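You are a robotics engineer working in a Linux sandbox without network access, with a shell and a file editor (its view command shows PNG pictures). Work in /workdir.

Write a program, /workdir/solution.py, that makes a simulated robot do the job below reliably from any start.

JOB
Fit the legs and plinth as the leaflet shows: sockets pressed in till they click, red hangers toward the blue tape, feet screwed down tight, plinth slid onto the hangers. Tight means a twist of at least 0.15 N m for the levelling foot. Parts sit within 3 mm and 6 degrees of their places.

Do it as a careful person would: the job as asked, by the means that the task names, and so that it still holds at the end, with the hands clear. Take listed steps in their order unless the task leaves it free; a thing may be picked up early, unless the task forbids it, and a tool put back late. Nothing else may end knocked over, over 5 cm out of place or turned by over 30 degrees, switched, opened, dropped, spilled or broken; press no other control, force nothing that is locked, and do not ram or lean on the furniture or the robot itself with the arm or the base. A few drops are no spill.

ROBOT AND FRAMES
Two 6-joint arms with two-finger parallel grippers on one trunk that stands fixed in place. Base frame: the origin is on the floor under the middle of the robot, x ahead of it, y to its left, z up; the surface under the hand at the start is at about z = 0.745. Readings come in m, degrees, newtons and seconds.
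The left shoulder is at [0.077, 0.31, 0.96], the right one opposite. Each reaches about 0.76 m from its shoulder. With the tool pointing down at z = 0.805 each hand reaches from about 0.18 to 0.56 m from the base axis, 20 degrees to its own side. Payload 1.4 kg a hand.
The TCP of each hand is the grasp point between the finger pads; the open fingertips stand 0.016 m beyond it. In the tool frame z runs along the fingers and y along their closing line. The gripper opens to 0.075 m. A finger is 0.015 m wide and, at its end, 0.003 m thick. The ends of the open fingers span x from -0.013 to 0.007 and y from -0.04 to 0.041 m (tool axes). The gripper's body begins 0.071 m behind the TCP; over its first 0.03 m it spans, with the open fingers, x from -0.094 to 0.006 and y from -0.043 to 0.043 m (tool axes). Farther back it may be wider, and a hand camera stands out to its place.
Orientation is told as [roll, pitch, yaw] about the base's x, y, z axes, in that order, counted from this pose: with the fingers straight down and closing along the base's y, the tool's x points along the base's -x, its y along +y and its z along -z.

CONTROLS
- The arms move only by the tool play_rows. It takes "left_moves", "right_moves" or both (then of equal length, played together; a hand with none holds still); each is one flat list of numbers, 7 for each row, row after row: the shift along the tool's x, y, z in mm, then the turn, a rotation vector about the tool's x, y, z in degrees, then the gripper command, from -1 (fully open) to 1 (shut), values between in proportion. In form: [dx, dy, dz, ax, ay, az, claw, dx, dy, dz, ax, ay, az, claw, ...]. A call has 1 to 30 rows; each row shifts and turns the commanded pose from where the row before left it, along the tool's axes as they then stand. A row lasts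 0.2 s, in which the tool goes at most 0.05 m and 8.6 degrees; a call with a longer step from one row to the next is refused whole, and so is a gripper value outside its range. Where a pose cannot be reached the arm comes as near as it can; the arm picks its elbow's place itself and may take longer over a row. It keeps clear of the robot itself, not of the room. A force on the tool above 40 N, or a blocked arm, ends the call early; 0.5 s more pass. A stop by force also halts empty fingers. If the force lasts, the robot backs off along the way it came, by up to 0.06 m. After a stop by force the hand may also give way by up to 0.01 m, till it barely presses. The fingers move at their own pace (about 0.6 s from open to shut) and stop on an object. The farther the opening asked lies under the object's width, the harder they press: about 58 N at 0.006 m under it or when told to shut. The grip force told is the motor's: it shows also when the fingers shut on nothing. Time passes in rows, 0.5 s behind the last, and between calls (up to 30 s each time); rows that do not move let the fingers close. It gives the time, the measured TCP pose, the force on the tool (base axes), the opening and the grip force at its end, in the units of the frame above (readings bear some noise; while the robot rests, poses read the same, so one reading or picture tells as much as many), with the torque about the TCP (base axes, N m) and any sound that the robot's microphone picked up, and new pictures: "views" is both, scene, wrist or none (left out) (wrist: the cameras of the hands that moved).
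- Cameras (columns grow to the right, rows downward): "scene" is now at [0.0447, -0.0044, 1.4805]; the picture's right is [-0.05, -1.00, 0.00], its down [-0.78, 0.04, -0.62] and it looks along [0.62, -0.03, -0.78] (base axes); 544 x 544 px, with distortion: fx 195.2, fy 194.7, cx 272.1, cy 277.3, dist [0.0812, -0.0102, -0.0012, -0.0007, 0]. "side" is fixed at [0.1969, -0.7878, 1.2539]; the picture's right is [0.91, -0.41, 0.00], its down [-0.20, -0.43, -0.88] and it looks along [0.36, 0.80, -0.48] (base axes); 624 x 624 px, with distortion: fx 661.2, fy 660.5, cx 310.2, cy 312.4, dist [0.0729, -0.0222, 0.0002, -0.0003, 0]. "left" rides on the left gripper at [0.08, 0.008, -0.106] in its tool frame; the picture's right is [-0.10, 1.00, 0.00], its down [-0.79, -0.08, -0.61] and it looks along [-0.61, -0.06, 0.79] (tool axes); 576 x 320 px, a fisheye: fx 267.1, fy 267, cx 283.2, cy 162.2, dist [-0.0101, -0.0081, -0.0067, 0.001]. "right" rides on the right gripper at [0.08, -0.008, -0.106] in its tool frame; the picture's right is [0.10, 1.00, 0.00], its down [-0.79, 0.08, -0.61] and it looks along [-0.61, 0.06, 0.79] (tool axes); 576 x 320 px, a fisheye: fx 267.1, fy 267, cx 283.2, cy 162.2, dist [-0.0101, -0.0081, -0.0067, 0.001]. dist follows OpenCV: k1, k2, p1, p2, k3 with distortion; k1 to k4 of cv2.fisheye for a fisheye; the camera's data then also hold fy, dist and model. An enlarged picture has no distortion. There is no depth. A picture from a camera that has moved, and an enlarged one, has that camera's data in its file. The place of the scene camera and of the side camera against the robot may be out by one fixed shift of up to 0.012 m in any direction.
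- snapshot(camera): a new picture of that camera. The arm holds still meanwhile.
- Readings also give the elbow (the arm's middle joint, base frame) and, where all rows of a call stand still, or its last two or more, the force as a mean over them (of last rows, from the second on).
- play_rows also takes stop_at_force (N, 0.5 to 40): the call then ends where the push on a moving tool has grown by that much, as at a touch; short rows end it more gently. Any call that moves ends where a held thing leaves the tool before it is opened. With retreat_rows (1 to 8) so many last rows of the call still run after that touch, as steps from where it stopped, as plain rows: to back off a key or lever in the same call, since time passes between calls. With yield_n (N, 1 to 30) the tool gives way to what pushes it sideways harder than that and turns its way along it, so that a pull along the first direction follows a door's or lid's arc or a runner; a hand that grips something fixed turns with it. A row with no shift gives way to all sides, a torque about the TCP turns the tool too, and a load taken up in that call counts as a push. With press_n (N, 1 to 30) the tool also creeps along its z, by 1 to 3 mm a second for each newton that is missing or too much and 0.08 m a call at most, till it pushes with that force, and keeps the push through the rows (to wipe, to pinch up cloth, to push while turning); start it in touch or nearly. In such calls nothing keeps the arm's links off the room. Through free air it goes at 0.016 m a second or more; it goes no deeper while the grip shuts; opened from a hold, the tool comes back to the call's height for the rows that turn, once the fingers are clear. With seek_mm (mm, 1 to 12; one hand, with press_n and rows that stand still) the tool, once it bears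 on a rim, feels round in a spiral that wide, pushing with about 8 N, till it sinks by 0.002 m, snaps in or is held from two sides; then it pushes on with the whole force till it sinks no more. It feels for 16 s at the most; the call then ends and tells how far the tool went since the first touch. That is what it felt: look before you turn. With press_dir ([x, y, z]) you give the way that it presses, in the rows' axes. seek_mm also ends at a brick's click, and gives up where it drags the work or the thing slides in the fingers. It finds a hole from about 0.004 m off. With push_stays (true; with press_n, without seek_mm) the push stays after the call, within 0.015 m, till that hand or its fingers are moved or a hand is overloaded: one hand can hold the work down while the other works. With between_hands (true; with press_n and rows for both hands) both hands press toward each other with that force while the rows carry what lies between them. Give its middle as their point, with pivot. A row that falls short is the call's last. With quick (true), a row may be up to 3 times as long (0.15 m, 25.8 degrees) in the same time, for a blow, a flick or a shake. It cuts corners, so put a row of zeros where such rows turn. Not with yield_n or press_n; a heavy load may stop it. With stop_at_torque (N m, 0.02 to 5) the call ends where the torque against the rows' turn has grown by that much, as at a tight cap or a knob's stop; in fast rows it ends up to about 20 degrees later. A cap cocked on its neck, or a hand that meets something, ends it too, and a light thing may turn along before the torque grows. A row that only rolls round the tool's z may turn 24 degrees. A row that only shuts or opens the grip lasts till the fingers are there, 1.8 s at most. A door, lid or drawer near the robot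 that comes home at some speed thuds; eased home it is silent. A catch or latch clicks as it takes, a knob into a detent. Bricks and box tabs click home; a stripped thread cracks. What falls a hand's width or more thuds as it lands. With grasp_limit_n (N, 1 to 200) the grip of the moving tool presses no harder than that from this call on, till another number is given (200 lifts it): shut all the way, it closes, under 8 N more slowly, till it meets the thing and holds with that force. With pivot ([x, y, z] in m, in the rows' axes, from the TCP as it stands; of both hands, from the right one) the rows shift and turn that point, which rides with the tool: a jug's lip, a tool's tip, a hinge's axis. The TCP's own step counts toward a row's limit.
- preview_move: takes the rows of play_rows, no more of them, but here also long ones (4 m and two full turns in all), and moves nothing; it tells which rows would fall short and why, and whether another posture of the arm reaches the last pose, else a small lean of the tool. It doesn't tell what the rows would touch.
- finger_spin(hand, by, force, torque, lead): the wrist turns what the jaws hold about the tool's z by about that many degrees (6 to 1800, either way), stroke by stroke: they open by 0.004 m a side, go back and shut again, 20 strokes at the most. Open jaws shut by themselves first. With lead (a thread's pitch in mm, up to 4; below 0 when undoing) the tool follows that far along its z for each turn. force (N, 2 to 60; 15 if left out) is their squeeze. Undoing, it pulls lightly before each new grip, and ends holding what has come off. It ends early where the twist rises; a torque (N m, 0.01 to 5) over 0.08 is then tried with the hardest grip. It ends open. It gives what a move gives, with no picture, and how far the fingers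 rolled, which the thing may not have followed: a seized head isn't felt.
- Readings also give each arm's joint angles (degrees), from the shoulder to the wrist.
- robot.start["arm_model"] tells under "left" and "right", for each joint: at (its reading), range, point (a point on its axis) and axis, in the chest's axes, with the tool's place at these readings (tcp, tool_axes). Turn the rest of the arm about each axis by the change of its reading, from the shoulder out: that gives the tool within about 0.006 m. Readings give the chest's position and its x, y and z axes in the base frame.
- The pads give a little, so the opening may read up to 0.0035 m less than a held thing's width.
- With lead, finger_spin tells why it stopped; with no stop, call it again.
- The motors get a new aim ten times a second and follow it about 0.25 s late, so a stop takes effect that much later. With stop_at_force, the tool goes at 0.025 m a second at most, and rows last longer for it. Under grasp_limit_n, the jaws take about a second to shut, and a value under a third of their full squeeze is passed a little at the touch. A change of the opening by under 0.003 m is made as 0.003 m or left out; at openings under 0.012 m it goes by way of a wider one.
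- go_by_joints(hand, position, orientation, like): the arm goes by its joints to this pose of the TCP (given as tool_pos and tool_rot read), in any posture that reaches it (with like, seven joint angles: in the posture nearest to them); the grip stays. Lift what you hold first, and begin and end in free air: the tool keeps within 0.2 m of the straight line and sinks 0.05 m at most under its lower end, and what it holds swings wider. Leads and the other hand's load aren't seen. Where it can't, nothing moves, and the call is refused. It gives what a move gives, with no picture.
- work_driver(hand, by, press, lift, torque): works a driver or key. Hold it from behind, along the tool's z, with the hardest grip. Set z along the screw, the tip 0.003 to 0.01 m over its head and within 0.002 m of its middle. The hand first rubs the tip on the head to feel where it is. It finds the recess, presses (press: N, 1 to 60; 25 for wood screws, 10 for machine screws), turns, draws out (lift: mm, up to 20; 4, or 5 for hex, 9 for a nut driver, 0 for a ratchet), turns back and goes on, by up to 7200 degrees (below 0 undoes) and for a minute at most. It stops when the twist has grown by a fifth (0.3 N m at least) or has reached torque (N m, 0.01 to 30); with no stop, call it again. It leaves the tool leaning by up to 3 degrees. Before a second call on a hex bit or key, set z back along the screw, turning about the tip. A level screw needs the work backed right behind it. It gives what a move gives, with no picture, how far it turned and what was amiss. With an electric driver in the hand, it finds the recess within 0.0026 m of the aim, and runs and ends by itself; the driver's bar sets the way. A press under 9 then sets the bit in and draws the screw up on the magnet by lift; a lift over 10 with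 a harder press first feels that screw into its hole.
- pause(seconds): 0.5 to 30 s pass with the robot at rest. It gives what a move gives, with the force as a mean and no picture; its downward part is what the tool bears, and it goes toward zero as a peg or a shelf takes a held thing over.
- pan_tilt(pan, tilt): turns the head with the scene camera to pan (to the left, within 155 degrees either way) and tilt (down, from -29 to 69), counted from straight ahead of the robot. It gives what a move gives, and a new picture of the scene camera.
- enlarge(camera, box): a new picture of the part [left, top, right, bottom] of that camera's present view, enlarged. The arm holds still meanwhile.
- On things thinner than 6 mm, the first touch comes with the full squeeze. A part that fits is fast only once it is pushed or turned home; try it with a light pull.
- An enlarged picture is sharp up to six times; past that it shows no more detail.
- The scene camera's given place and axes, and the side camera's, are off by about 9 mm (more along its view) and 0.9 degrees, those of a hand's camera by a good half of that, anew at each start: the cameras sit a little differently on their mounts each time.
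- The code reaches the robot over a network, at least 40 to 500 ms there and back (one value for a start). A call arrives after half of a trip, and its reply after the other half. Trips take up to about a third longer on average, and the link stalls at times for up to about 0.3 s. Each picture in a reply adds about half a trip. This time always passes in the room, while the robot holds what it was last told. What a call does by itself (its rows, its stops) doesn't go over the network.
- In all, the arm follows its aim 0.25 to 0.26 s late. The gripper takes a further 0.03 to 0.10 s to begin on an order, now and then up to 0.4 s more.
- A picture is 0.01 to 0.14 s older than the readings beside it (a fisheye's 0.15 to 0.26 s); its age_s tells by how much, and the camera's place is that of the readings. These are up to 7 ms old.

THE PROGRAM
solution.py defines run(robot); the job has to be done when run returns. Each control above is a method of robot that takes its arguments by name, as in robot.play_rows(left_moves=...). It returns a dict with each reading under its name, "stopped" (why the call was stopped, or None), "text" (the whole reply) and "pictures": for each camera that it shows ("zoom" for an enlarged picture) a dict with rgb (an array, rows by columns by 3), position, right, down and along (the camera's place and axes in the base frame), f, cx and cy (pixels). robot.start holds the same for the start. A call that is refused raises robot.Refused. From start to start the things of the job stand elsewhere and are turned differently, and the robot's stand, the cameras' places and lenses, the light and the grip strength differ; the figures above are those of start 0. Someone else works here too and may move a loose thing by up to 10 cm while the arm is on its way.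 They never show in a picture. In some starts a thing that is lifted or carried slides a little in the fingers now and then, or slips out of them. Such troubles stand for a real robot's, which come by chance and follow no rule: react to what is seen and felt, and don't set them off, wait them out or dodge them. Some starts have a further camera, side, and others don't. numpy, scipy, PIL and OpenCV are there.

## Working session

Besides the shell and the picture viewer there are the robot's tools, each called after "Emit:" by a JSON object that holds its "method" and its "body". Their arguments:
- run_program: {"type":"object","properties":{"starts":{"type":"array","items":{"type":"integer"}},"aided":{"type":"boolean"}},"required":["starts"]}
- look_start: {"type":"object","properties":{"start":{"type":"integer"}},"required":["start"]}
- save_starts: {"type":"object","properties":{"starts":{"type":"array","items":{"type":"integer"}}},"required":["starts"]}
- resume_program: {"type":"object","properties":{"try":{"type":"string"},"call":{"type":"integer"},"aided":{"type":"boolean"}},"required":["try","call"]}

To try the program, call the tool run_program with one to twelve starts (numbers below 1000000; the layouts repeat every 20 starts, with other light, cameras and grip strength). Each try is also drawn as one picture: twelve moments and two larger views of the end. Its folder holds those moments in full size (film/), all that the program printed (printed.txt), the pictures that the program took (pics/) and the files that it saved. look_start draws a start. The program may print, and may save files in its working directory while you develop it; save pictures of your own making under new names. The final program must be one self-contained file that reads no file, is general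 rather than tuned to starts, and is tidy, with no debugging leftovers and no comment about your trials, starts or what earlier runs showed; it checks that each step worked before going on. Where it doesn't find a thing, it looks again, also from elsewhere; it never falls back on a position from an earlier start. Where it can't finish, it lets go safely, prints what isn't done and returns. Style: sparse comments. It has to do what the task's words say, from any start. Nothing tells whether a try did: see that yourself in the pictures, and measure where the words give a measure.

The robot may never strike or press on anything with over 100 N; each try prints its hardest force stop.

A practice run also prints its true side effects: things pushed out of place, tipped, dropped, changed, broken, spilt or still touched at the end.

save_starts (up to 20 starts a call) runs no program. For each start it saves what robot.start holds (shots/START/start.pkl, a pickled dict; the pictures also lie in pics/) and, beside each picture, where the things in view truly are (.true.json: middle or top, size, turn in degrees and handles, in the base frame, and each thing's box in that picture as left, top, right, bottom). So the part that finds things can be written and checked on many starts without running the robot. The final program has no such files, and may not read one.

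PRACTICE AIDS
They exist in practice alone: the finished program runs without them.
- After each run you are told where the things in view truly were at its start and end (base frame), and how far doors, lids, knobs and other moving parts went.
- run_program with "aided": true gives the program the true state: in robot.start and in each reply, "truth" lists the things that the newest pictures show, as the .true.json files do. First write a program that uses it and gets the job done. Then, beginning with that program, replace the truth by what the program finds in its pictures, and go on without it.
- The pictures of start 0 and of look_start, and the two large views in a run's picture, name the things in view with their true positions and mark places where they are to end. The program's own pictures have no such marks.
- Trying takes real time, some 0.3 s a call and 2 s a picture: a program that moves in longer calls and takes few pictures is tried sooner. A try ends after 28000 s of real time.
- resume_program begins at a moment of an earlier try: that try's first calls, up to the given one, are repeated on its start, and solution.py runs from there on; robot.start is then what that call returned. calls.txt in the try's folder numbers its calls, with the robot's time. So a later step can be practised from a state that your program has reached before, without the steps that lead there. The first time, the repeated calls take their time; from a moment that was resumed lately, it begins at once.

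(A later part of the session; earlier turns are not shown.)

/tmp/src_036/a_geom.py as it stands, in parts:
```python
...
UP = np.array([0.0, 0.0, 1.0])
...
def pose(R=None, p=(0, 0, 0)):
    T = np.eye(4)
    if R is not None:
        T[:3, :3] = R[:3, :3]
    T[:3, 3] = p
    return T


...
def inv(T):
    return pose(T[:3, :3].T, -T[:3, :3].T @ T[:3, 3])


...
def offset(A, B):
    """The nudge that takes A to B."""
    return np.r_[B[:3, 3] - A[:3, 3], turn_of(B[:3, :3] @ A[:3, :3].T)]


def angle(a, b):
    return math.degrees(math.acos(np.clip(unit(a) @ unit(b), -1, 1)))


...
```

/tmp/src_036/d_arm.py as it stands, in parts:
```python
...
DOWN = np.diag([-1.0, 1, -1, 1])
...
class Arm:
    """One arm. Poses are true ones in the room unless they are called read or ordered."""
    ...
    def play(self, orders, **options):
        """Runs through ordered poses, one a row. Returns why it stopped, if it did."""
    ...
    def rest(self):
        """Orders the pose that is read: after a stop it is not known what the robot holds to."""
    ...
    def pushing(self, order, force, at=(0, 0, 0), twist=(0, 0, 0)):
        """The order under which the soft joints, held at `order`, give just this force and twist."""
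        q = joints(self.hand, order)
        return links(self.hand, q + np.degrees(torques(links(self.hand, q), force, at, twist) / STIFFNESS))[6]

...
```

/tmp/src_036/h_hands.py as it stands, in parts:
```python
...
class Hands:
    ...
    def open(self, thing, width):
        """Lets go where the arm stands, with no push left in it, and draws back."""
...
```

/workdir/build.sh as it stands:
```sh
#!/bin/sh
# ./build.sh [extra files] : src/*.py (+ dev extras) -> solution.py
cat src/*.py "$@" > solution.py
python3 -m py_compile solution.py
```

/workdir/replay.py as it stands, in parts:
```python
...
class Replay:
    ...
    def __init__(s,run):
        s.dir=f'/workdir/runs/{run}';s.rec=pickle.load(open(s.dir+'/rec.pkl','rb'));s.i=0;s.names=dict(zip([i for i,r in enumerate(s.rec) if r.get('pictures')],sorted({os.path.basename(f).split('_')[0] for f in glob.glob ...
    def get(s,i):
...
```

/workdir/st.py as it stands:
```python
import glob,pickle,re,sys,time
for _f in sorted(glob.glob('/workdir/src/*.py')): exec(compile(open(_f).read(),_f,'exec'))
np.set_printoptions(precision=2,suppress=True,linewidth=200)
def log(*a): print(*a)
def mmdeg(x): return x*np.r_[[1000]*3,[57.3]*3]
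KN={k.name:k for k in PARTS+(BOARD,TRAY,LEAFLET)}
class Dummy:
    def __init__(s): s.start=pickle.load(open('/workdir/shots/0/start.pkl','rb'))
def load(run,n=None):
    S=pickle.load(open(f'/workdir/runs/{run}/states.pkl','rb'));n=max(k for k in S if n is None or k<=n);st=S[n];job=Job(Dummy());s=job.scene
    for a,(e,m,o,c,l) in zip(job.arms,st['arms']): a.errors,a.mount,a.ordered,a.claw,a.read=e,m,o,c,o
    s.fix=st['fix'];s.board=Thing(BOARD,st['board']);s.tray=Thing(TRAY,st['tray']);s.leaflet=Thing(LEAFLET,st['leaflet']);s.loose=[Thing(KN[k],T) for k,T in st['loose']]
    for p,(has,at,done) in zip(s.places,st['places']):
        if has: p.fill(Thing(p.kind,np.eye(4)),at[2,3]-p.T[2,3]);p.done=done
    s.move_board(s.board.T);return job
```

View /workdir/runs/036_start688/film.png

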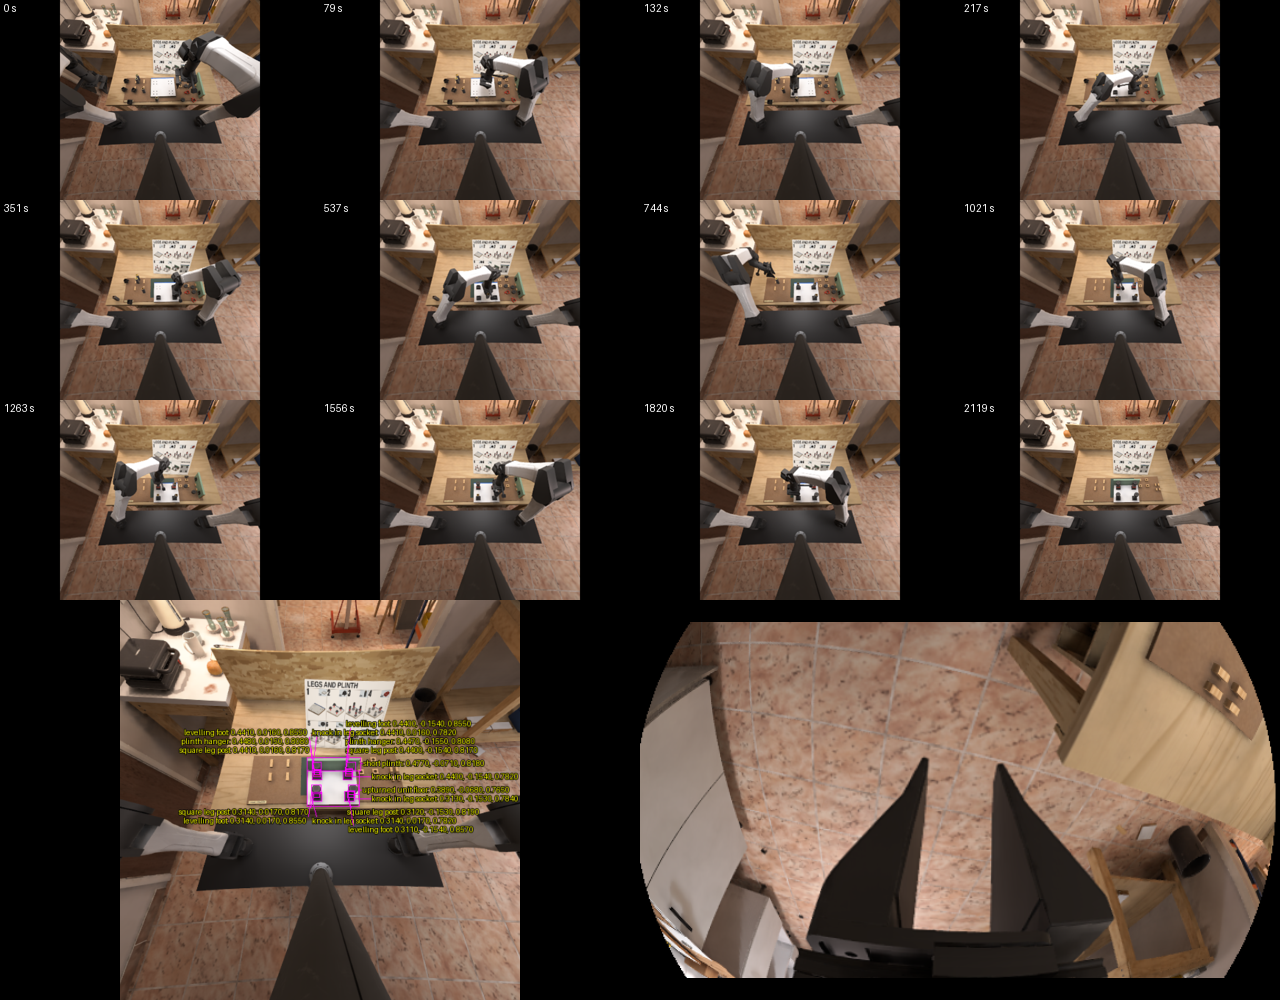

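```bash
cd /workdir && python3 - <<'E'
import json,glob,os
L=[l.split() for l in open('runs/036_start688/calls.txt')]
t=0;out=[]
for l in L[36:330]:
    d=float(l[1])-t;t=float(l[1])
    out.append(f"{l[0]}:{'E' if l[3].startswith('enl') else 'S' if l[3].startswith('snap') else 'G' if l[3].startswith('go') else round(d,1)}" if (int(l[0])%10==0) else f"{'E' if l[3].startswith('enl') else 'S' if l[3].startswith('snap') else 'G' if l[3].startswith('go') else round(d,1)}")
print(' '.join(out))
print({l[3] for l in L},[ (l[0],l[1]) for l in L if l[3].startswith('go')])
E
sed -n '1,400p' runs/034_start1068/log.txt | grep -E "STEP|press|corner|DRAG|dragged|inspect" | sed -e 's/  */ /g' | cut -c1-170 | head -30
```

```text
91.8 S E 40:E E E E E E E 24.6 2.5 E 50:1.3 0.9 1.2 0.9 1.4 1.4 4.3 E E 1.5 60:1.0 0.9 0.9 E E 1.3 1.0 6.6 3.1 1.8 70:1.9 2.0 1.0 1.6 1.4 E E 4.5 E 1.3 80:0.9 1.2 0.8 0.9 1.4 1.4 6.9 1.2 E E 90:1.7 1.0 0.9 0.8 E E 1.4 0.9 6.7 3.0 100:E E 3.0 E E 1.7 1.0 0.8 E E 110:1.5 0.8 6.7 3.1 E E 3.0 E E 1.6 120:1.1 0.8 0.8 E E 1.5 0.9 6.7 3.0 E 130:E 2.4 1.8 3.1 1.0 1.5 1.4 E E 5.8 140:E 1.3 0.8 1.5 1.4 1.5 5.4 E 1.5 2.4 150:0.9 1.4 1.4 3.5 2.7 2.6 2.0 E 1.2 0.8 160:1.3 0.8 1.5 1.4 4.9 E 1.7 0.8 2.5 1.0 170:1.5 1.4 5.4 E 1.3 1.3 0.8 1.4 1.5 5.9 180:E 1.5 0.9 0.8 2.4 0.9 1.4 1.4 6.6 E 190:E 1.5 0.8 1.2 0.9 1.6 4.2 0.8 0.9 1.2 200:1.4 1.5 2.2 2.7 S E E E E E 210:E E E 22.8 3.6 E 1.7 E 1.2 0.8 220:1.3 0.8 0.8 1.5 1.4 6.7 4.5 E E 1.7 230:1.0 0.9 0.9 E E 1.5 0.9 6.6 3.1 1.8 240:1.9 2.2 0.9 1.4 1.5 E E 5.1 E 1.2 250:1.2 0.8 0.9 1.4 1.4 5.5 E 1.5 0.8 2.5 260:1.0 1.5 1.4 3.5 2.6 2.7 6.7 E 1.3 0.8 270:1.3 1.8 1.5 4.4 E E 2.0 1.0 0.8 0.9 280:E E 7.5 3.1 1.9 1.4 0.8 1.5 1.4 E 290:E 4.2 2.7 2.6 2.6 E 1.1 1.0 1.6 1.4 300:1.5 3.0 E 1.5 0.8 0.9 2.4 1.0 1.4 1.7 310:3.8 2.7 2.6 2.7 E 1.2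 0.8 1.6 0.9 1.4 320:1.4 2.3 E E 2.2 1.1 0.8 0.9 E E 330:1.9
{'snapshot', 'go_by_joints', 'enlarge', 'play_rows'} [('696', '1227.8'), ('716', '1251.1'), ('842', '1498.4'), ('981', '1743.3'), ('1134', '2030.1')]
[46 85] STEP socket 3
[65 138] corner [-0.69 -0.72 0. ] [0.4 0.06 0.08 0.41] lean 8.36 depth 6.21 [-1.24 -1.73 3.8 -0.26 -0.15 0.62]
[68 140] press 14 [-1.22 -1.55 -0.15 -0.29 0.28 0.85] [ 0.23 -0.49 13.2 ] None 
[69 142] press 22 [-2. -1.42 -4.36 -0.46 -0.03 0.7 ] [ 0.66 -1.82 20.16] None snap
[75 147] inspect socket [-0.03 -0.17 -0.58] lean 0.43 felt 0.0 True
[75 147] STEP socket 2
[78 156] STEP socket 2
[99 188] corner [-0.68 -0.73 0. ] [1.52 0.68 4.65 1.49] lean 22.05 depth 6.86 [ 0.94 0.04 3.14 -0.08 -0.21 -0.76]
[100 190] press 14 [-0.5 0.5 0.18 0.31 -0.08 -0.71] [ 1.41 -1.67 14.18] None 
[101 191] press 22 [-1.9 3.03 -6.35 0.67 0.32 -0.66] [ 1.05 -1.94 19.41] None snap
[107 197] inspect socket [-0.53 -0.01 -1.2 ] lean 1.43 felt 0.0 True
[107 197] STEP socket 1
[122 222] STEP socket 1
[139 251] STEP socket 1
[155 277] STEP socket 1
[155 277] DRAG right [-80. -40. 0. 0. 0. 0.]
[165 294] dragged [ 6.5 1.38 0. 0. 0. -0.04] [ 6.4 2.3 -2.2]
[179 302] STEP socket 1
[182 319] STEP socket 1
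[202 353] corner [-0.69 -0.72 -0. ] [0.77 0.2 0.41 0.79] lean 14.4 depth 4.85 [-0.54 -0.4 5.15 -0.07 -0.07 0.02]
[205 356] press 14 [-1.59 -0.45 0.76 0.27 0.31 -0.44] [ 1.05 -1.25 13.68] None 
[206 358] press 22 [-2.65 0.58 -4.98 0.42 0.71 -0.54] [ 0.13 -0.85 19.38] None snap
[212 363] inspect socket [ 0.12 -0.13 -0.96] lean 0.93 felt 0.0 True
[212 363] STEP socket 0
[230 393] STEP socket 0
[254 438] corner [0.68 0.73 0.01] [0.38 0.39 0.07 0.06] lean 9.37 depth 3.49 [ 2.24 2.07 6.54 0.22 -0.81 -0. ]
[257 441] press 14 [ 2.44 1.5 2.2 0.01 -2.58 -0.05] [-1.58 -0.11 14.71] None 
[258 443] press 22 [ 2.77 0.89 0.53 -0.28 -2.6 -0.09] [ 0.16 1.51 22.5 ] None 
[259 444] press 30 [ 2.38 0.07 -3.68 -0.59 -2.51 -0.02] [-1.57 -0.45 27.97] None snap
[265 450] inspect socket [ 0.17 0.28 -0.25] lean 1.16 felt 0.0 True
```

```bash
cd /workdir && cat > solution.py <<'E'
def run(robot):
    print(robot.start["text"][:900]);print('heard',robot.start.get('heard'))
    r=robot.snapshot(camera="scene")
    r2=robot.snapshot(camera="left")
    for t in (r.get('truth') or [])+(r2.get('truth') or []):
        if 'socket' in str(t) or 'floor' in str(t): print(t)
E
sed -n 125,141p runs/036_start688/calls.txt
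```

```text
125 226.8 s play_rows
126 227.7 s play_rows
127 234.4 s play_rows
128 237.4 s play_rows
129 237.5 s enlarge
130 237.8 s enlarge
131 240.2 s play_rows
132 242.0 s play_rows
133 245.1 s play_rows
134 246.1 s play_rows
135 247.6 s play_rows
136 249.0 s play_rows
137 249.1 s enlarge
138 249.3 s enlarge
139 255.1 s play_rows
140 255.2 s enlarge
141 256.5 s play_rows
```

Emit:
{"method": "resume_program", "body": {"try": "runs/036_start688", "call": 133, "aided": true}}

```text
start 688: the program ran to its end; ended at 246 s after 2 calls; force stops 0; side effects: legset socket0 is still touched; picture: runs/037_start688/film.png
truly, at the start (base frame, m): upturned unit floor middle [0.458, -0.034, 0.765], turned -89.0 degrees; square leg post middle [0.399, 0.173, 0.793], turned -80.0 degrees; square leg post middle [0.295, 0.03, 0.793], turned -25.0 degrees; square leg post middle [0.565, 0.246, 0.793], turned -55.0 degrees; square leg post middle [0.521, 0.248, 0.793], turned -86.0 degrees; plinth hanger middle [0.297, -0.35, 0.762], turned -58.0 degrees; plinth hanger middle [0.386, -0.296, 0.762], turned 8.0 degrees; short plinth middle [0.45, -0.415, 0.798], turned -179.0 degrees; knock in leg socket middle [0.427, 0.39, 0.768], turned -33.0 degrees; knock in leg socket middle [0.417, 0.282, 0.773], turned -25.0 degrees; knock in leg socket middle [0.279, 0.312, 0.768], turned 84.0 degrees; knock in leg socket middle [0.538, 0.383, 0.768], turned -100.0 degrees; levelling foot middle [0.499, -0.225, 0.769], turned 12.0 degrees; levelling foot middle [0.586, -0.316, 0.768], turned -152.0 degrees; levelling foot middle [0.293, -0.238, 0.768], turned 57.0 degrees; levelling foot middle [0.459, -0.29, 0.769], turned -9.0 degrees
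truly, at the end (base frame, m): upturned unit floor middle [0.459, -0.034, 0.765], turned -89.0 degrees; square leg post middle [0.399, 0.173, 0.793], turned -80.0 degrees; square leg post middle [0.295, 0.03, 0.793], turned -25.0 degrees; square leg post middle [0.565, 0.246, 0.793], turned -55.0 degrees; square leg post middle [0.521, 0.248, 0.793], turned -86.0 degrees; plinth hanger middle [0.297, -0.35, 0.762], turned -58.0 degrees; plinth hanger middle [0.386, -0.295, 0.762], turned 8.0 degrees; short plinth middle [0.45, -0.415, 0.798], turned -179.0 degrees; knock in leg socket middle [0.385, -0.121, 0.782], turned -179.0 degrees; knock in leg socket middle [0.382, 0.05, 0.783], turned 1.0 degrees; knock in leg socket middle [0.279, 0.312, 0.768], turned 84.0 degrees; knock in leg socket middle [0.538, 0.383, 0.768], turned -100.0 degrees; levelling foot middle [0.5, -0.225, 0.769], turned 12.0 degrees; levelling foot middle [0.585, -0.316, 0.768], turned -152.0 degrees; levelling foot middle [0.293, -0.238, 0.768], turned 57.0 degrees; levelling foot middle [0.459, -0.29, 0.769], turned -9.0 degrees
clock: 245.1
left_tool_pos: [0.3788, -0.1258, 0.7991]
left_tool_rot: [-0.1, -22.9, -85.2]
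left_ft_force: [6.4, -6.7, 1.0]
left_ft_torque: [0.2, 0.17, -0.13]
left_width: 0.033
left_grip_force: 50.7
left_joint angles: [51.7, 57.5, 0.0, 60.6, 42.5, 77.5, -31.4]
left_elbow: [0.2099, 0.1101, 1.102]
right_tool_pos: [0.1001, -0.5303, 0.9807]
right_tool_rot: [0.2, -0.1, -80.0]
right_ft_force: [0.3, -0.3, -0.4]
right_ft_torque: [-0.04, 0.01, -0.01]
right_width: 0.0751
right_grip_force: 0.1
right_joint angles: [-80.2, 1.1, 0.0, 103.3, 75.5, 89.8, -0.2]
right_elbow: [0.0641, -0.3249, 1.2239]
left joints allow a turn about the tool's z of: [80.0, -150.0]
chest position: [0.0, -0.0001, 0.9602]
chest axes: [[1.0, 0.0, 0.0], [0.0, 1.0, 0.0], [0.0, 0.0, 1.0]]
head pan, tilt: [-0.8, 68.8]
heard None
{'name': 'upturned unit floor', 'centre': [0.459, -0.034, 0.765], 'size': [0.268, 0.24, 0.018], 'yaw': -89.0, 'tilt': 0, 'foot_top_z': [0.756, 0.774]}
{'name': 'knock in leg socket', 'centre': [0.385, -0.121, 0.782], 'size': [0.05, 0.05, 0.036], 'yaw': -179.0, 'tilt': 0, 'foot_top_z': [0.764, 0.8]}
{'name': 'knock in leg socket', 'centre': [0.382, 0.05, 0.783], 'size': [0.05, 0.05, 0.036], 'yaw': 1.0, 'tilt': 2, 'foot_top_z': [0.764, 0.802]}
{'name': 'knock in leg socket', 'centre': [0.279, 0.312, 0.768], 'size': [0.05, 0.05, 0.036], 'yaw': 84.0, 'tilt': 15, 'foot_top_z': [0.744, 0.792]}
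{'name': 'knock in leg socket', 'centre': [0.538, 0.383, 0.768], 'size': [0.05, 0.05, 0.036], 'yaw': -100.0, 'tilt': 15, 'foot_top_z': [0.744, 0.792]}
{'name': 'upturned unit floor', 'centre': [0.459, -0.034, 0.765], 'size': [0.268, 0.24, 0.018], 'yaw': -89.0, 'tilt': 0, 'foot_top_z': [0.756, 0.774]}
{'name': 'knock in leg socket', 'centre': [0.385, -0.121, 0.782], 'size': [0.05, 0.05, 0.036], 'yaw': -179.0, 'tilt': 0, 'foot_top_z': [0.764, 0.8]}
{'name': 'knock in leg socket', 'centre': [0.382, 0.05, 0.783], 'size': [0.05, 0.05, 0.036], 'yaw': 1.0, 'tilt': 2, 'foot_top_z': [0.764, 0.802]}
{'name': 'knock in leg socket', 'centre': [0.279, 0.312, 0.768], 'size': [0.05, 0.05, 0.036], 'yaw': 84.0, 'tilt': 15, 'foot_top_z': [0.744, 0.792]}
{'name': 'knock in leg socket', 'centre': [0.538, 0.383, 0.768], 'size': [0.05, 0.05, 0.036], 'yaw': -100.0, 'tilt': 15, 'foot_top_z': [0.744, 0.792]}
```

```bash
cd /workdir && cat > solution.py <<'E'
def run(robot):
    print('heard',robot.start.get('heard'),robot.start['right_tool_pos'],robot.start['right_tool_rot'],robot.start['right_ft_force'],robot.start['right_width'])
    r=robot.snapshot(camera="scene")
    for t in (r.get('truth') or []):
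        if ('socket' in str(t) or 'floor' in str(t)) and abs(t['centre'][1])<.2: print(t)
E
sed -n 186,203p runs/036_start688/calls.txt | tr '\n' ';'
```

```text
186 332.5 s play_rows;187 333.9 s play_rows;188 340.5 s play_rows;189 340.7 s enlarge;190 340.9 s enlarge;191 342.4 s play_rows;192 343.2 s play_rows;193 344.4 s play_rows;194 345.3 s play_rows;195 346.9 s play_rows;196 351.1 s play_rows;197 351.9 s play_rows;198 352.8 s play_rows;199 354.0 s play_rows;200 355.4 s play_rows;201 356.9 s play_rows;202 359.1 s play_rows;203 361.8 s play_rows;
```

Emit:
{"method": "resume_program", "body": {"try": "runs/036_start688", "call": 203, "aided": true}}

```text
start 688: the program ran to its end; ended at 362 s after 1 calls; force stops 0; side effects: none; picture: runs/038_start688/film.png
truly, at the start (base frame, m): upturned unit floor middle [0.458, -0.034, 0.765], turned -89.0 degrees; square leg post middle [0.399, 0.173, 0.793], turned -80.0 degrees; square leg post middle [0.295, 0.03, 0.793], turned -25.0 degrees; square leg post middle [0.565, 0.246, 0.793], turned -55.0 degrees; square leg post middle [0.521, 0.248, 0.793], turned -86.0 degrees; plinth hanger middle [0.297, -0.35, 0.762], turned -58.0 degrees; plinth hanger middle [0.386, -0.296, 0.762], turned 8.0 degrees; short plinth middle [0.45, -0.415, 0.798], turned -179.0 degrees; knock in leg socket middle [0.427, 0.39, 0.768], turned -33.0 degrees; knock in leg socket middle [0.417, 0.282, 0.773], turned -25.0 degrees; knock in leg socket middle [0.279, 0.312, 0.768], turned 84.0 degrees; knock in leg socket middle [0.538, 0.383, 0.768], turned -100.0 degrees; levelling foot middle [0.499, -0.225, 0.769], turned 12.0 degrees; levelling foot middle [0.586, -0.316, 0.768], turned -152.0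 degrees; levelling foot middle [0.293, -0.238, 0.768], turned 57.0 degrees; levelling foot middle [0.459, -0.29, 0.769], turned -9.0 degrees
truly, at the end (base frame, m): upturned unit floor middle [0.391, -0.071, 0.765], turned -89.0 degrees; square leg post middle [0.399, 0.173, 0.793], turned -80.0 degrees; square leg post middle [0.312, 0.441, 0.784], turned 90.0 degrees; square leg post middle [0.565, 0.246, 0.793], turned -55.0 degrees; square leg post middle [0.521, 0.248, 0.793], turned -86.0 degrees; plinth hanger middle [0.297, -0.35, 0.762], turned -58.0 degrees; plinth hanger middle [0.386, -0.295, 0.762], turned 8.0 degrees; short plinth middle [0.45, -0.415, 0.798], turned -179.0 degrees; knock in leg socket middle [0.317, -0.158, 0.784], turned -179.0 degrees; knock in leg socket middle [0.315, 0.013, 0.783], turned 1.0 degrees; knock in leg socket middle [0.279, 0.312, 0.768], turned 84.0 degrees; knock in leg socket middle [0.538, 0.383, 0.768], turned -100.0 degrees; levelling foot middle [0.383, -0.362, 0.768], turned 101.0 degrees; levelling foot middle [0.585, -0.316, 0.768], turned -152.0 degrees; levelling foot middle [0.442, -0.361, 0.768], turned 117.0 degrees; levelling foot middle [0.459, -0.29, 0.769], turned -9.0 degrees
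heard None [0.1002, -0.5285, 0.982] [0.2, 0.1, -80.0] [0.1, 2.9, -2.5] 0.0473
{'name': 'upturned unit floor', 'centre': [0.391, -0.071, 0.765], 'size': [0.268, 0.24, 0.018], 'yaw': -89.0, 'tilt': 0, 'foot_top_z': [0.756, 0.774]}
{'name': 'knock in leg socket', 'centre': [0.317, -0.158, 0.784], 'size': [0.05, 0.05, 0.036], 'yaw': -179.0, 'tilt': 3, 'foot_top_z': [0.764, 0.804]}
{'name': 'knock in leg socket', 'centre': [0.315, 0.013, 0.783], 'size': [0.05, 0.05, 0.036], 'yaw': 1.0, 'tilt': 2, 'foot_top_z': [0.764, 0.802]}
```

```bash
cd /workdir && cat > exp/e21.py <<'E'

def log(*a): print(*a)
class W:
    def __init__(s,r): s.r=r;s.Refused=r.Refused;s.start=r.snapshot(camera='right')
    def __getattr__(s,n): return getattr(s.r,n)
def run(robot):
    w=W(robot);arm=Arm(w,'right');arm.claw=1.0
    def show(tag):
        r=robot.snapshot(camera='right');T=[t for t in r['truth'] if 'socket' in t['name'] or 'floor' in t['name']]
        print(tag,repr(arm.heard),np.round(arm.read[:3,3],4),np.round(arm.force,1),[(t['name'][-6:],t['centre'],t['tilt'],t['foot_top_z']) for t in T if t['centre'][1]<-.04]);arm.heard=''
    show('start');arm.rest();show('rest');base=arm.read;at=(0,0,.01)
    last=0
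    for f in (6,14,22,30,2):
        arm.play([arm.pushing(base,-UP*x,at) for x in np.linspace(last,f,4)]+[arm.pushing(base,-UP*f,at)]*2);last=f;show(f'press {f}')
    base=arm.read;last=0
    for tw in (.3,.6,.9,1.2,1.6,2.0):
        arm.play([arm.pushing(base,-UP*15,at,np.array([0,x,0])) for x in np.linspace(last,tw,4)]+[arm.pushing(base,-UP*15,at,np.array([0,tw,0]))]*2);last=tw;show(f'lever {tw}')
    last=0
    for f in (2,6,14,22,30,2):
        arm.play([arm.pushing(base,-UP*x,at) for x in np.linspace(last,f,4)]+[arm.pushing(base,-UP*f,at)]*2);last=f;show(f'press {f}')
    base=arm.read;last=0
    for f in (2,4,6,8,11):
        arm.play([arm.pushing(base,UP*x,at) for x in np.linspace(last,f,4)]+[arm.pushing(base,UP*f,at)]*2);last=f;show(f'pull {f}')
    for f in (0,6,14,22,30,2):
        arm.play([arm.pushing(base,-UP*x,at) for x in np.linspace(-last,f,6)]+[arm.pushing(base,-UP*f,at)]*2);last=-f;show(f'press {f}')
E
./build.sh exp/e21.py
```

```text
(no output)
```

Emit:
{"method": "resume_program", "body": {"try": "runs/036_start688", "call": 198, "aided": true}}

```text
start 688: the program crashed; ended at 353 s after 1 calls; force stops 0; side effects: legset socket0 is still touched; picture: runs/039_start688/film.png
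truly, at the start (base frame, m): upturned unit floor middle [0.458, -0.034, 0.765], turned -89.0 degrees; square leg post middle [0.399, 0.173, 0.793], turned -80.0 degrees; square leg post middle [0.295, 0.03, 0.793], turned -25.0 degrees; square leg post middle [0.565, 0.246, 0.793], turned -55.0 degrees; square leg post middle [0.521, 0.248, 0.793], turned -86.0 degrees; plinth hanger middle [0.297, -0.35, 0.762], turned -58.0 degrees; plinth hanger middle [0.386, -0.296, 0.762], turned 8.0 degrees; short plinth middle [0.45, -0.415, 0.798], turned -179.0 degrees; knock in leg socket middle [0.427, 0.39, 0.768], turned -33.0 degrees; knock in leg socket middle [0.417, 0.282, 0.773], turned -25.0 degrees; knock in leg socket middle [0.279, 0.312, 0.768], turned 84.0 degrees; knock in leg socket middle [0.538, 0.383, 0.768], turned -100.0 degrees; levelling foot middle [0.499, -0.225, 0.769], turned 12.0 degrees; levelling foot middle [0.586, -0.316, 0.768], turned -152.0 degrees; levelling foot middle [0.293, -0.238, 0.768], turned 57.0 degrees; levelling foot middle [0.459, -0.29, 0.769], turned -9.0 degrees
truly, at the end (base frame, m): upturned unit floor middle [0.391, -0.071, 0.765], turned -89.0 degrees; square leg post middle [0.399, 0.173, 0.793], turned -80.0 degrees; square leg post middle [0.312, 0.441, 0.784], turned 90.0 degrees; square leg post middle [0.565, 0.246, 0.793], turned -55.0 degrees; square leg post middle [0.521, 0.248, 0.793], turned -86.0 degrees; plinth hanger middle [0.297, -0.35, 0.762], turned -58.0 degrees; plinth hanger middle [0.386, -0.295, 0.762], turned 8.0 degrees; short plinth middle [0.45, -0.415, 0.798], turned -179.0 degrees; knock in leg socket middle [0.317, -0.158, 0.784], turned -179.0 degrees; knock in leg socket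 middle [0.315, 0.013, 0.783], turned 1.0 degrees; knock in leg socket middle [0.279, 0.312, 0.768], turned 84.0 degrees; knock in leg socket middle [0.538, 0.383, 0.768], turned -100.0 degrees; levelling foot middle [0.383, -0.362, 0.768], turned 101.0 degrees; levelling foot middle [0.585, -0.316, 0.768], turned -152.0 degrees; levelling foot middle [0.442, -0.361, 0.768], turned 117.0 degrees; levelling foot middle [0.459, -0.29, 0.769], turned -9.0 degrees
Traceback (most recent call last):
  File "solution.py", line 2452, in run
    w=W(robot);arm=Arm(w,'right');arm.claw=1.0
                   ~~~^^^^^^^^^^^
  File "solution.py", line 634, in __init__
    self.note(robot.start)
    ~~~~~~~~~^^^^^^^^^^^^^
  File "solution.py", line 639, in note
    R = Rotation.from_euler("xyz", reply[self.hand + "_tool_rot"], degrees=True).as_matrix()
                                   ~~~~~^^^^^^^^^^^^^^^^^^^^^^^^^
KeyError: 'right_tool_rot'
```

```bash
cd /workdir && sed -i "s/s.start=r.snapshot(camera='right')/s.start=dict(r.start,pictures=r.snapshot(camera='right')['pictures'])/" exp/e21.py && ./build.sh exp/e21.py
```

```text
(no output)
```

Emit:
{"method": "resume_program", "body": {"try": "runs/036_start688", "call": 198, "aided": true}}

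```text
start 688: the program ran to its end; ended at 414 s after 60 calls; force stops 0; side effects: legset socket0 is still touched; picture: runs/040_start688/film.png
truly, at the start (base frame, m): upturned unit floor middle [0.458, -0.034, 0.765], turned -89.0 degrees; square leg post middle [0.399, 0.173, 0.793], turned -80.0 degrees; square leg post middle [0.295, 0.03, 0.793], turned -25.0 degrees; square leg post middle [0.565, 0.246, 0.793], turned -55.0 degrees; square leg post middle [0.521, 0.248, 0.793], turned -86.0 degrees; plinth hanger middle [0.297, -0.35, 0.762], turned -58.0 degrees; plinth hanger middle [0.386, -0.296, 0.762], turned 8.0 degrees; short plinth middle [0.45, -0.415, 0.798], turned -179.0 degrees; knock in leg socket middle [0.427, 0.39, 0.768], turned -33.0 degrees; knock in leg socket middle [0.417, 0.282, 0.773], turned -25.0 degrees; knock in leg socket middle [0.279, 0.312, 0.768], turned 84.0 degrees; knock in leg socket middle [0.538, 0.383, 0.768], turned -100.0 degrees; levelling foot middle [0.499, -0.225, 0.769], turned 12.0 degrees; levelling foot middle [0.586, -0.316, 0.768], turned -152.0 degrees; levelling foot middle [0.293, -0.238, 0.768], turned 57.0 degrees; levelling foot middle [0.459, -0.29, 0.769], turned -9.0 degrees
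truly, at the end (base frame, m): upturned unit floor middle [0.388, -0.075, 0.766], turned -89.0 degrees; square leg post middle [0.399, 0.173, 0.793], turned -80.0 degrees; square leg post middle [0.312, 0.441, 0.784], turned 90.0 degrees; square leg post middle [0.565, 0.246, 0.793], turned -55.0 degrees; square leg post middle [0.521, 0.248, 0.793], turned -86.0 degrees; plinth hanger middle [0.297, -0.35, 0.762], turned -58.0 degrees; plinth hanger middle [0.386, -0.296, 0.762], turned 8.0 degrees; short plinth middle [0.45, -0.415, 0.798], turned -179.0 degrees; knock in leg socket middle [0.314, -0.16, 0.782], turned -179.0 degrees; knock in leg socket middle [0.312, 0.01, 0.782], turned 1.0 degrees; knock in leg socket middle [0.279, 0.312, 0.768], turned 84.0 degrees; knock in leg socket middle [0.538, 0.383, 0.768], turned -100.0 degrees; levelling foot middle [0.383, -0.362, 0.768], turned 101.0 degrees; levelling foot middle [0.585, -0.316, 0.768], turned -152.0 degrees; levelling foot middle [0.442, -0.361, 0.768], turned 117.0 degrees; levelling foot middle [0.459, -0.29, 0.769], turned -9.0 degrees
'socket', [0.316, -0.158, 0.783], 2, [0.764, 0.802])]
press 14 '' [ 0.3158 -0.1627  0.7977] [ 0. -0. 15.] [(' floor', [0.391, -0.072, 0.765], 0, [0.756, 0.775]), ('socket', [0.316, -0.158, 0.783], 2, [0.764, 0.802])]
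press 22 '' [ 0.3157 -0.1633  0.796 ] [-1.7  0.3 21.6] [(' floor', [0.39, -0.072, 0.767], 2, [0.754, 0.78]), ('socket', [0.316, -0.158, 0.781], 2, [0.762, 0.8])]
press 30 '' [ 0.3159 -0.1637  0.7955] [-3.2  0.8 28.6] [(' floor', [0.39, -0.072, 0.767], 2, [0.754, 0.78]), ('socket', [0.316, -0.158, 0.781], 2, [0.762, 0.8])]
press 2 '' [ 0.3155 -0.1629  0.7969] [2.1 1.9 1. ] [(' floor', [0.39, -0.072, 0.767], 2, [0.754, 0.78]), ('socket', [0.316, -0.158, 0.781], 2, [0.763, 0.8])]
pull 2 '' [ 0.3152 -0.1627  0.7973] [ 1.3  1.4 -0.1] [(' floor', [0.39, -0.072, 0.766], 1, [0.754, 0.778]), ('socket', [0.316, -0.158, 0.782], 2, [0.763, 0.8])]
pull 4 '' [ 0.3153 -0.1627  0.7984] [-0.4  1.  -2.1] [(' floor', [0.391, -0.072, 0.765], 0, [0.756, 0.774]), ('socket', [0.316, -0.158, 0.783], 2, [0.764, 0.802])]
pull 6 '' [ 0.3148 -0.1627  0.7986] [-0.1  0.8 -4.1] [(' floor', [0.391, -0.072, 0.765], 0, [0.756, 0.774]), ('socket', [0.316, -0.158, 0.783], 2, [0.764, 0.802])]
pull 8 '' [ 0.3144 -0.1632  0.7993] [ 1.3  1.3 -5.4] [(' floor', [0.39, -0.072, 0.765], 0, [0.756, 0.774]), ('socket', [0.316, -0.158, 0.783], 2, [0.764, 0.802])]
pull 11 '' [ 0.3118 -0.1639  0.8029] [ 0.4  1.  -6.2] [(' floor', [0.388, -0.074, 0.767], 1, [0.756, 0.779]), ('socket', [0.313, -0.16, 0.787], 1, [0.768, 0.805])]
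press 0 '' [ 0.3134 -0.1645  0.7986] [ 0.  -0.2  1.9] [(' floor', [0.388, -0.075, 0.765], 0, [0.756, 0.774]), ('socket', [0.314, -0.161, 0.783], 1, [0.764, 0.802])]
press 6 '' [ 0.3137 -0.1653  0.7985] [-0.4 -0.1  6.7] [(' floor', [0.388, -0.075, 0.765], 0, [0.756, 0.774]), ('socket', [0.314, -0.161, 0.783], 1, [0.764, 0.802])]
press 14 '' [ 0.3138 -0.1654  0.7981] [-0.8  0.  14.6] [(' floor', [0.388, -0.075, 0.765], 0, [0.756, 0.774]), ('socket', [0.314, -0.16, 0.783], 1, [0.764, 0.801])]
press 22 '' [ 0.3138 -0.1659  0.7961] [-1.2  0.1 22.5] [(' floor', [0.388, -0.075, 0.766], 1, [0.754, 0.778]), ('socket', [0.314, -0.161, 0.781], 1, [0.763, 0.8])]
press 30 '' [ 0.3126 -0.1651  0.795 ] [-2.4 -0.8 29.2] [(' floor', [0.388, -0.075, 0.766], 2, [0.754, 0.779]), ('socket', [0.314, -0.161, 0.781], 2, [0.763, 0.8])]
press 2 '' [ 0.313  -0.1646  0.7969] [-0.5 -0.1  0.5] [(' floor', [0.388, -0.075, 0.766], 1, [0.754, 0.778]), ('socket', [0.314, -0.16, 0.782], 1, [0.763, 0.8])]
```

```bash
cd /workdir && cut -c1-200 runs/040_start688/printed.txt | head -17; cp /tmp/final_036.py solution.py
```

```text
start '' [ 0.3139 -0.1636  0.8   ] [4.4 1.5 0.8] [(' floor', [0.391, -0.071, 0.765], 0, [0.756, 0.774]), ('socket', [0.317, -0.158, 0.784], 3, [0.764, 0.803])]
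rest '' [ 0.316  -0.1619  0.7997] [2.2 0.9 0.2] [(' floor', [0.391, -0.071, 0.765], 0, [0.756, 0.774]), ('socket', [0.317, -0.158, 0.784], 3, [0.764, 0.803])]
press 6 '' [ 0.3161 -0.162   0.7993] [-0.6 -0.5  6.6] [(' floor', [0.391, -0.071, 0.765], 0, [0.756, 0.774]), ('socket', [0.317, -0.158, 0.784], 3, [0.764, 0.803])]
press 14 '' [ 0.3163 -0.1625  0.7986] [-0.6 -0.1 13.1] [(' floor', [0.391, -0.071, 0.765], 0, [0.756, 0.774]), ('socket', [0.317, -0.158, 0.784], 3, [0.764, 0.803])]
press 22 '' [ 0.3158 -0.1626  0.7964] [-1.4  0.3 21. ] [(' floor', [0.391, -0.071, 0.767], 2, [0.753, 0.782]), ('socket', [0.316, -0.158, 0.782], 3, [0.762, 0.801])]
press 30 '' [ 0.3165 -0.1637  0.7958] [-0.6  1.5 27.9] [(' floor', [0.391, -0.071, 0.767], 2, [0.753, 0.782]), ('socket', [0.317, -0.158, 0.781], 2, [0.762, 0.8])]
press 2 '' [ 0.3162 -0.1626  0.7984] [-0.2 -0.   0.4] [(' floor', [0.391, -0.072, 0.765], 0, [0.756, 0.774]), ('socket', [0.317, -0.158, 0.783], 2, [0.764, 0.802])]
lever 0.3 '' [ 0.3165 -0.1633  0.7978] [ 0.5  0.8 14.2] [(' floor', [0.391, -0.072, 0.765], 0, [0.756, 0.774]), ('socket', [0.317, -0.158, 0.783], 2, [0.764, 0.802])]
lever 0.6 '' [ 0.3157 -0.1627  0.7978] [ 2.1  0.7 14.7] [(' floor', [0.391, -0.072, 0.765], 0, [0.756, 0.774]), ('socket', [0.317, -0.158, 0.783], 2, [0.764, 0.802])]
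lever 0.9 '' [ 0.3153 -0.1637  0.7979] [ 2.   1.4 13.4] [(' floor', [0.391, -0.072, 0.765], 0, [0.756, 0.774]), ('socket', [0.317, -0.158, 0.783], 2, [0.764, 0.802])]
lever 1.2 '' [ 0.3138 -0.1636  0.7983] [ 1.9  0.6 13.4] [(' floor', [0.391, -0.072, 0.765], 0, [0.756, 0.774]), ('socket', [0.317, -0.158, 0.783], 2, [0.764, 0.802])]
lever 1.6 '' [ 0.313  -0.1639  0.7985] [ 4.1  1.4 14.6] [(' floor', [0.391, -0.072, 0.765], 0, [0.756, 0.774]), ('socket', [0.316, -0.158, 0.783], 2, [0.764, 0.802])]
lever 2.0 '' [ 0.3108 -0.1647  0.7977] [ 6.2  1.7 13.2] [(' floor', [0.391, -0.072, 0.765], 0, [0.756, 0.774]), ('socket', [0.316, -0.158, 0.783], 1, [0.764, 0.802])]
press 2 '' [ 0.3155 -0.1624  0.798 ] [1.2 0.1 1.8] [(' floor', [0.391, -0.072, 0.765], 0, [0.756, 0.775]), ('socket', [0.316, -0.158, 0.783], 2, [0.764, 0.802])]
press 6 '' [ 0.3159 -0.1628  0.798 ] [1.5 1.  7.4] [(' floor', [0.391, -0.072, 0.765], 0, [0.756, 0.775]), ('socket', [0.316, -0.158, 0.783], 2, [0.764, 0.802])]
press 14 '' [ 0.3158 -0.1627  0.7977] [ 0. -0. 15.] [(' floor', [0.391, -0.072, 0.765], 0, [0.756, 0.775]), ('socket', [0.316, -0.158, 0.783], 2, [0.764, 0.802])]
press 22 '' [ 0.3157 -0.1633  0.796 ] [-1.7  0.3 21.6] [(' floor', [0.39, -0.072, 0.767], 2, [0.754, 0.78]), ('socket', [0.316, -0.158, 0.781], 2, [0.762, 0.8])]
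```

```bash
cd /workdir && cat > tdrag.py <<'E'
exec(open('st.py').read())
def rd(r,h): return pose(Rotation.from_euler('xyz',r[h+'_tool_rot'],degrees=True).as_matrix(),r[h+'_tool_pos'])@DOWN
for d in sorted(glob.glob('runs/02[457]_start*')+glob.glob('runs/034_*')):
    try: rec=pickle.load(open(d+'/rec.pkl','rb'));L=open(d+'/log.txt').read().split('\n')
    except Exception: continue
    for n,l in enumerate(L):
        if ' DRAG ' in l:
            h=l.split()[3];m=next((x for x in L[n:n+14] if 'dragged' in x),None);tk=next((x for x in L[n:n+14] if ' take ' in x),None)
            if not m: continue
            i=int(tk[1:].split()[0]);j=int(m[1:].split()[0]);A=rd(rec[i],h)
            out=[]
            for k in (i+1,j):
                if h+'_tool_rot' not in rec[k]: continue
                B=rd(rec[k],h);o=mmdeg(offset(A,B));tilt=angle((B@inv(A))[:3,2],UP)
                out.append(f"move {o[:2].round()} yaw {o[5]:.0f} tilt {tilt:.1f} F {np.round(rec[k][h+'_ft_force'],1)} Tz {rec[k][h+'_ft_torque'][2]}")
            print(d[5:],h[0],re.sub(r'\s+',' ',l.split(h)[1]),f"w{rec[i][h+'_width']*1000:.0f}",' | '.join(out))
E
python3 tdrag.py | sed -e 's/  */ /g' | cut -c1-210
cat > solution.py <<'E'
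def run(robot):
    print(robot.start["text"][:1500])
E

```

```text
024_start201 r [-80. 40. 0. 0. 0. -20.] w33 move [-99. 68.] yaw -21 tilt 2.1 F [-0.4 -3.9 1.3] Tz -0.08 | move [-104. 75.] yaw -21 tilt 2.0 F [ 3.1 -1. 2.4] Tz -0.28
024_start201 r [ 0. -40. 0. 0. 0. -20.] w25 move [-15. 3.] yaw -16 tilt 2.5 F [ 0.9 1.1 -0.8] Tz 0.55 | move [-12. -0.] yaw -21 tilt 2.5 F [-0.9 3.9 0.9] Tz 0.43
024_start202 r [-80. 40. 0. 0. 0. -20.] w33 move [-93. 64.] yaw -21 tilt 2.3 F [ 6.3 -0.5 -0.3] Tz -0.05 | move [-99. 68.] yaw -21 tilt 2.3 F [ 3.8 -0.4 1.4] Tz -0.2
024_start205 l [-80. 40. 0. 0. 0. 0.] w33 move [-66. 34.] yaw 0 tilt 2.9 F [ 3.5 -2.9 -0.5] Tz 0.1 | move [-73. 38.] yaw 0 tilt 1.3 F [ 4.5 -4.5 -0.4] Tz 0.13
024_start209 l [-80. -40. 0. 0. 0. 0.] w33 move [-69. -38.] yaw -1 tilt 1.6 F [ 4.4 -0.6 0.5] Tz -0.19 | move [-77. -40.] yaw -0 tilt 1.4 F [ 3.6 -1.2 1.5] Tz -0.22
024_start214 r [-80. -40. 0. 0. 0. 0.] w33 move [-61. -32.] yaw -1 tilt 4.4 F [ 2.6 1.3 -0.4] Tz -0.09 | move [-79. -40.] yaw -0 tilt 0.3 F [1.6 0.8 5. ] Tz -0.11
024_start217 r [-80. 0. 0. 0. 0. -20.] w33 move [-98. 30.] yaw -21 tilt 0.8 F [ 2.3 -1.6 1.2] Tz -0.07 | move [-103. 30.] yaw -21 tilt 0.9 F [ 5.1 -0.5 2.8] Tz -0.19
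024_start218 r [-80. -20. 0. 0. 0. -10.] w33 move [-82. -4.] yaw -11 tilt 2.9 F [3.4 1. 1.5] Tz -0.09 | move [-92. -5.] yaw -10 tilt 1.2 F [ 3.2 -0.3 1.6] Tz -0.16
025_start203 r [-60. -40. 0. 0. 0. 20.] w33 move [-19. -58.] yaw 18 tilt 2.6 F [3.2 3.9 0.4] Tz -0.17 | move [-21. -59.] yaw 19 tilt 2.0 F [2.1 2.6 0.6] Tz -0.32
025_start208 r [-80. -40. 0. 0. 0. 0.] w33 move [-66. -34.] yaw -1 tilt 3.1 F [ 0. 1.2 -0.2] Tz -0.05 | move [-74. -39.] yaw -0 tilt 1.6 F [3.1 1.1 2.1] Tz -0.13
025_start210 r [-80. -40. 0. 0. 0. 0.] w33 move [-62. -32.] yaw -1 tilt 4.4 F [5.2 2.9 3.2] Tz -0.07 | move [-71. -39.] yaw -0 tilt 2.3 F [2.6 2.9 5.8] Tz -0.15
025_start211 r [-80. -40. 0. 0. 0. 0.] w33 move [-66. -35.] yaw -1 tilt 2.8 F [3.1 1.2 1.4] Tz -0.07 | move [-70. -34.] yaw -1 tilt 2.5 F [7.4 1.6 3.4] Tz -0.16
025_start212 r [-80. 40. 0. 0. 0. -10.] w33 move [-85. 50.] yaw -12 tilt 1.9 F [ 2.2 -2.3 2.4] Tz -0.21 | move [-94. 55.] yaw -10 tilt 1.8 F [ 3. -0.6 3.2] Tz -0.26
025_start213 l [-80. -40. 0. 0. 0. -20.] w33 move [-38. -20.] yaw -18 tilt 2.7 F [2.2 0.9 0.2] Tz 0.25 | move [-46. -23.] yaw -20 tilt 1.6 F [0.1 1.9 0.2] Tz 0.2
025_start216 l [-80. -40. 0. 0. 0. 0.] w33 move [-64. -31.] yaw -1 tilt 2.5 F [5.4 0.2 1.5] Tz -0.25 | move [-83. -41.] yaw -0 tilt 0.6 F [ 4.3 -3.8 2.2] Tz -0.13
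025_start219 r [-80. -40. 0. 0. 0. 0.] w33 move [-66. -36.] yaw -1 tilt 2.8 F [3.6 2.1 0.5] Tz -0.04 | move [-71. -36.] yaw -1 tilt 2.2 F [5.6 1.5 4.8] Tz -0.19
027_start301 r [-80. 40. 0. 0. 0. -20.] w33 move [-99. 68.] yaw -21 tilt 1.6 F [-2.8 -5.7 -0.3] Tz -0.02 | move [-102. 74.] yaw -21 tilt 1.7 F [ 2.5 -1.8 1.9] Tz -0.45
027_start305 l [-80. 40. 0. 0. 0. 0.] w33 move [-65. 33.] yaw 0 tilt 2.8 F [ 2.4 -1.6 0.4] Tz 0.13 | move [-72. 36.] yaw 0 tilt 1.7 F [ 5. -2.5 0.6] Tz 0.11
027_start306 l [-80. 0. 0. 0. 0. -20.] w33 move [-100. 22.] yaw -21 tilt 2.4 F [ 2.2 -1.8 -0.2] Tz -0.1 | move [-106. 25.] yaw -21 tilt 2.2 F [ 2.4 -2.4 1.1] Tz -0.28
027_start309 l [-80. -20. 0. 0. 0. -10.] w33 move [-83. -5.] yaw -11 tilt 1.6 F [ 3.5 -1.1 0.2] Tz -0.11 | move [-91. -6.] yaw -10 tilt 1.0 F [ 3.1 -0.9 0.6] Tz -0.14
027_start312 r [-80. 40. 0. 0. 0. -10.] w33 move [-88. 50.] yaw -12 tilt 1.8 F [ 2.1 -1.1 3.6] Tz -0.11 | move [-91. 52.] yaw -11 tilt 1.8 F [ 2.1 -2.7 2.5] Tz -0.4
027_start314 r [-80. -40. 0. 0. 0. 0.] w33 move [-60. -33.] yaw -1 tilt 4.2 F [3.6 2.4 1.3] Tz -0.11 | move [-64. -37.] yaw 0 tilt 3.3 F [7. 3.7 5.3] Tz -0.15
027_start314 r [-20. 0. 0. 0. 0. 0.] w33 move [-8. -0.] yaw -1 tilt 2.3 F [4.6 1. 0.7] Tz 0.02 | move [-15. -1.] yaw -1 tilt 1.1 F [3.4 0.1 0.4] Tz -0.07
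034_start1006 l [-80. 0. 0. 0. 0. -20.] w33 move [-105. 22.] yaw -21 tilt 2.3 F [ 3.4 -3. -0.1] Tz -0.18 | move [-106. 25.] yaw -21 tilt 1.9 F [ 1.7 -0.8 1.8] Tz -0.39
034_start1020 r [-80. 20. 0. 0. 0. -20.] w33 move [-94. 47.] yaw -22 tilt 1.9 F [2.9 0.1 0.8] Tz -0.17 | move [-98. 49.] yaw -21 tilt 1.9 F [ 3.7 -1. 2. ] Tz -0.19
034_start1063 r [-60. -40. 0. 0. 0. 20.] w33 move [-18. -57.] yaw 18 tilt 1.9 F [ 4.1 4.4 -0.6] Tz -0.2 | move [-21. -61.] yaw 20 tilt 2.0 F [-0.5 0.6 0.6] Tz -0.25
034_start1068 r [-80. -40. 0. 0. 0. 0.] w33 move [-70. -36.] yaw -1 tilt 2.1 F [ 3.5 2.1 -2. ] Tz -0.09 | move [-75. -40.] yaw -0 tilt 1.6 F [ 6.4 2.3 -2.2] Tz -0.14
034_start1071 r [-80. -40. 0. 0. 0. 0.] w33 move [-61. -30.] yaw -1 tilt 4.0 F [ 5.4 2.7 -0.9] Tz -0.1 | move [-68. -33.] yaw -0 tilt 3.2 F [4. 1.9 4.8] Tz -0.18
034_start1079 r [-80. -40. 0. 0. 0. 0.] w33 move [-71. -40.] yaw -1 tilt 2.1 F [ 5.9 4.6 -0.1] Tz -0.09 | move [-74. -40.] yaw -1 tilt 1.7 F [ 2. -1. 0.8] Tz -0.27
034_start301 r [-80. 40. 0. 0. 0. -20.] w33 move [-99. 70.] yaw -22 tilt 1.9 F [-0.1 -3.7 0.9] Tz -0.07 | move [-105. 78.] yaw -20 tilt 2.1 F [6.8 2. 1.5] Tz -0.36
034_start416 l [-80. -40. 0. 0. 0. 0.] w33 move [-65. -32.] yaw -0 tilt 2.5 F [1.6 3.2 2.8] Tz -0.19 | move [-77. -40.] yaw 0 tilt 1.8 F [1.1 3.8 2.1] Tz -0.14
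034_start417 r [-80. 0. 0. 0. 0. -20.] w33 move [-98. 30.] yaw -21 tilt 0.6 F [ 6.6 2.9 -0.2] Tz 0.04 | move [-104. 31.] yaw -20 tilt 1.2 F [3.8 0. 0.3] Tz -0.18
034_start418 r [-80. -20. 0. 0. 0. -10.] w33 move [-81. -7.] yaw -12 tilt 2.4 F [4.5 0.8 1.1] Tz -0.12 | move [-86. -7.] yaw -11 tilt 2.0 F [ 4.7 -0.3 2.1] Tz -0.27
```

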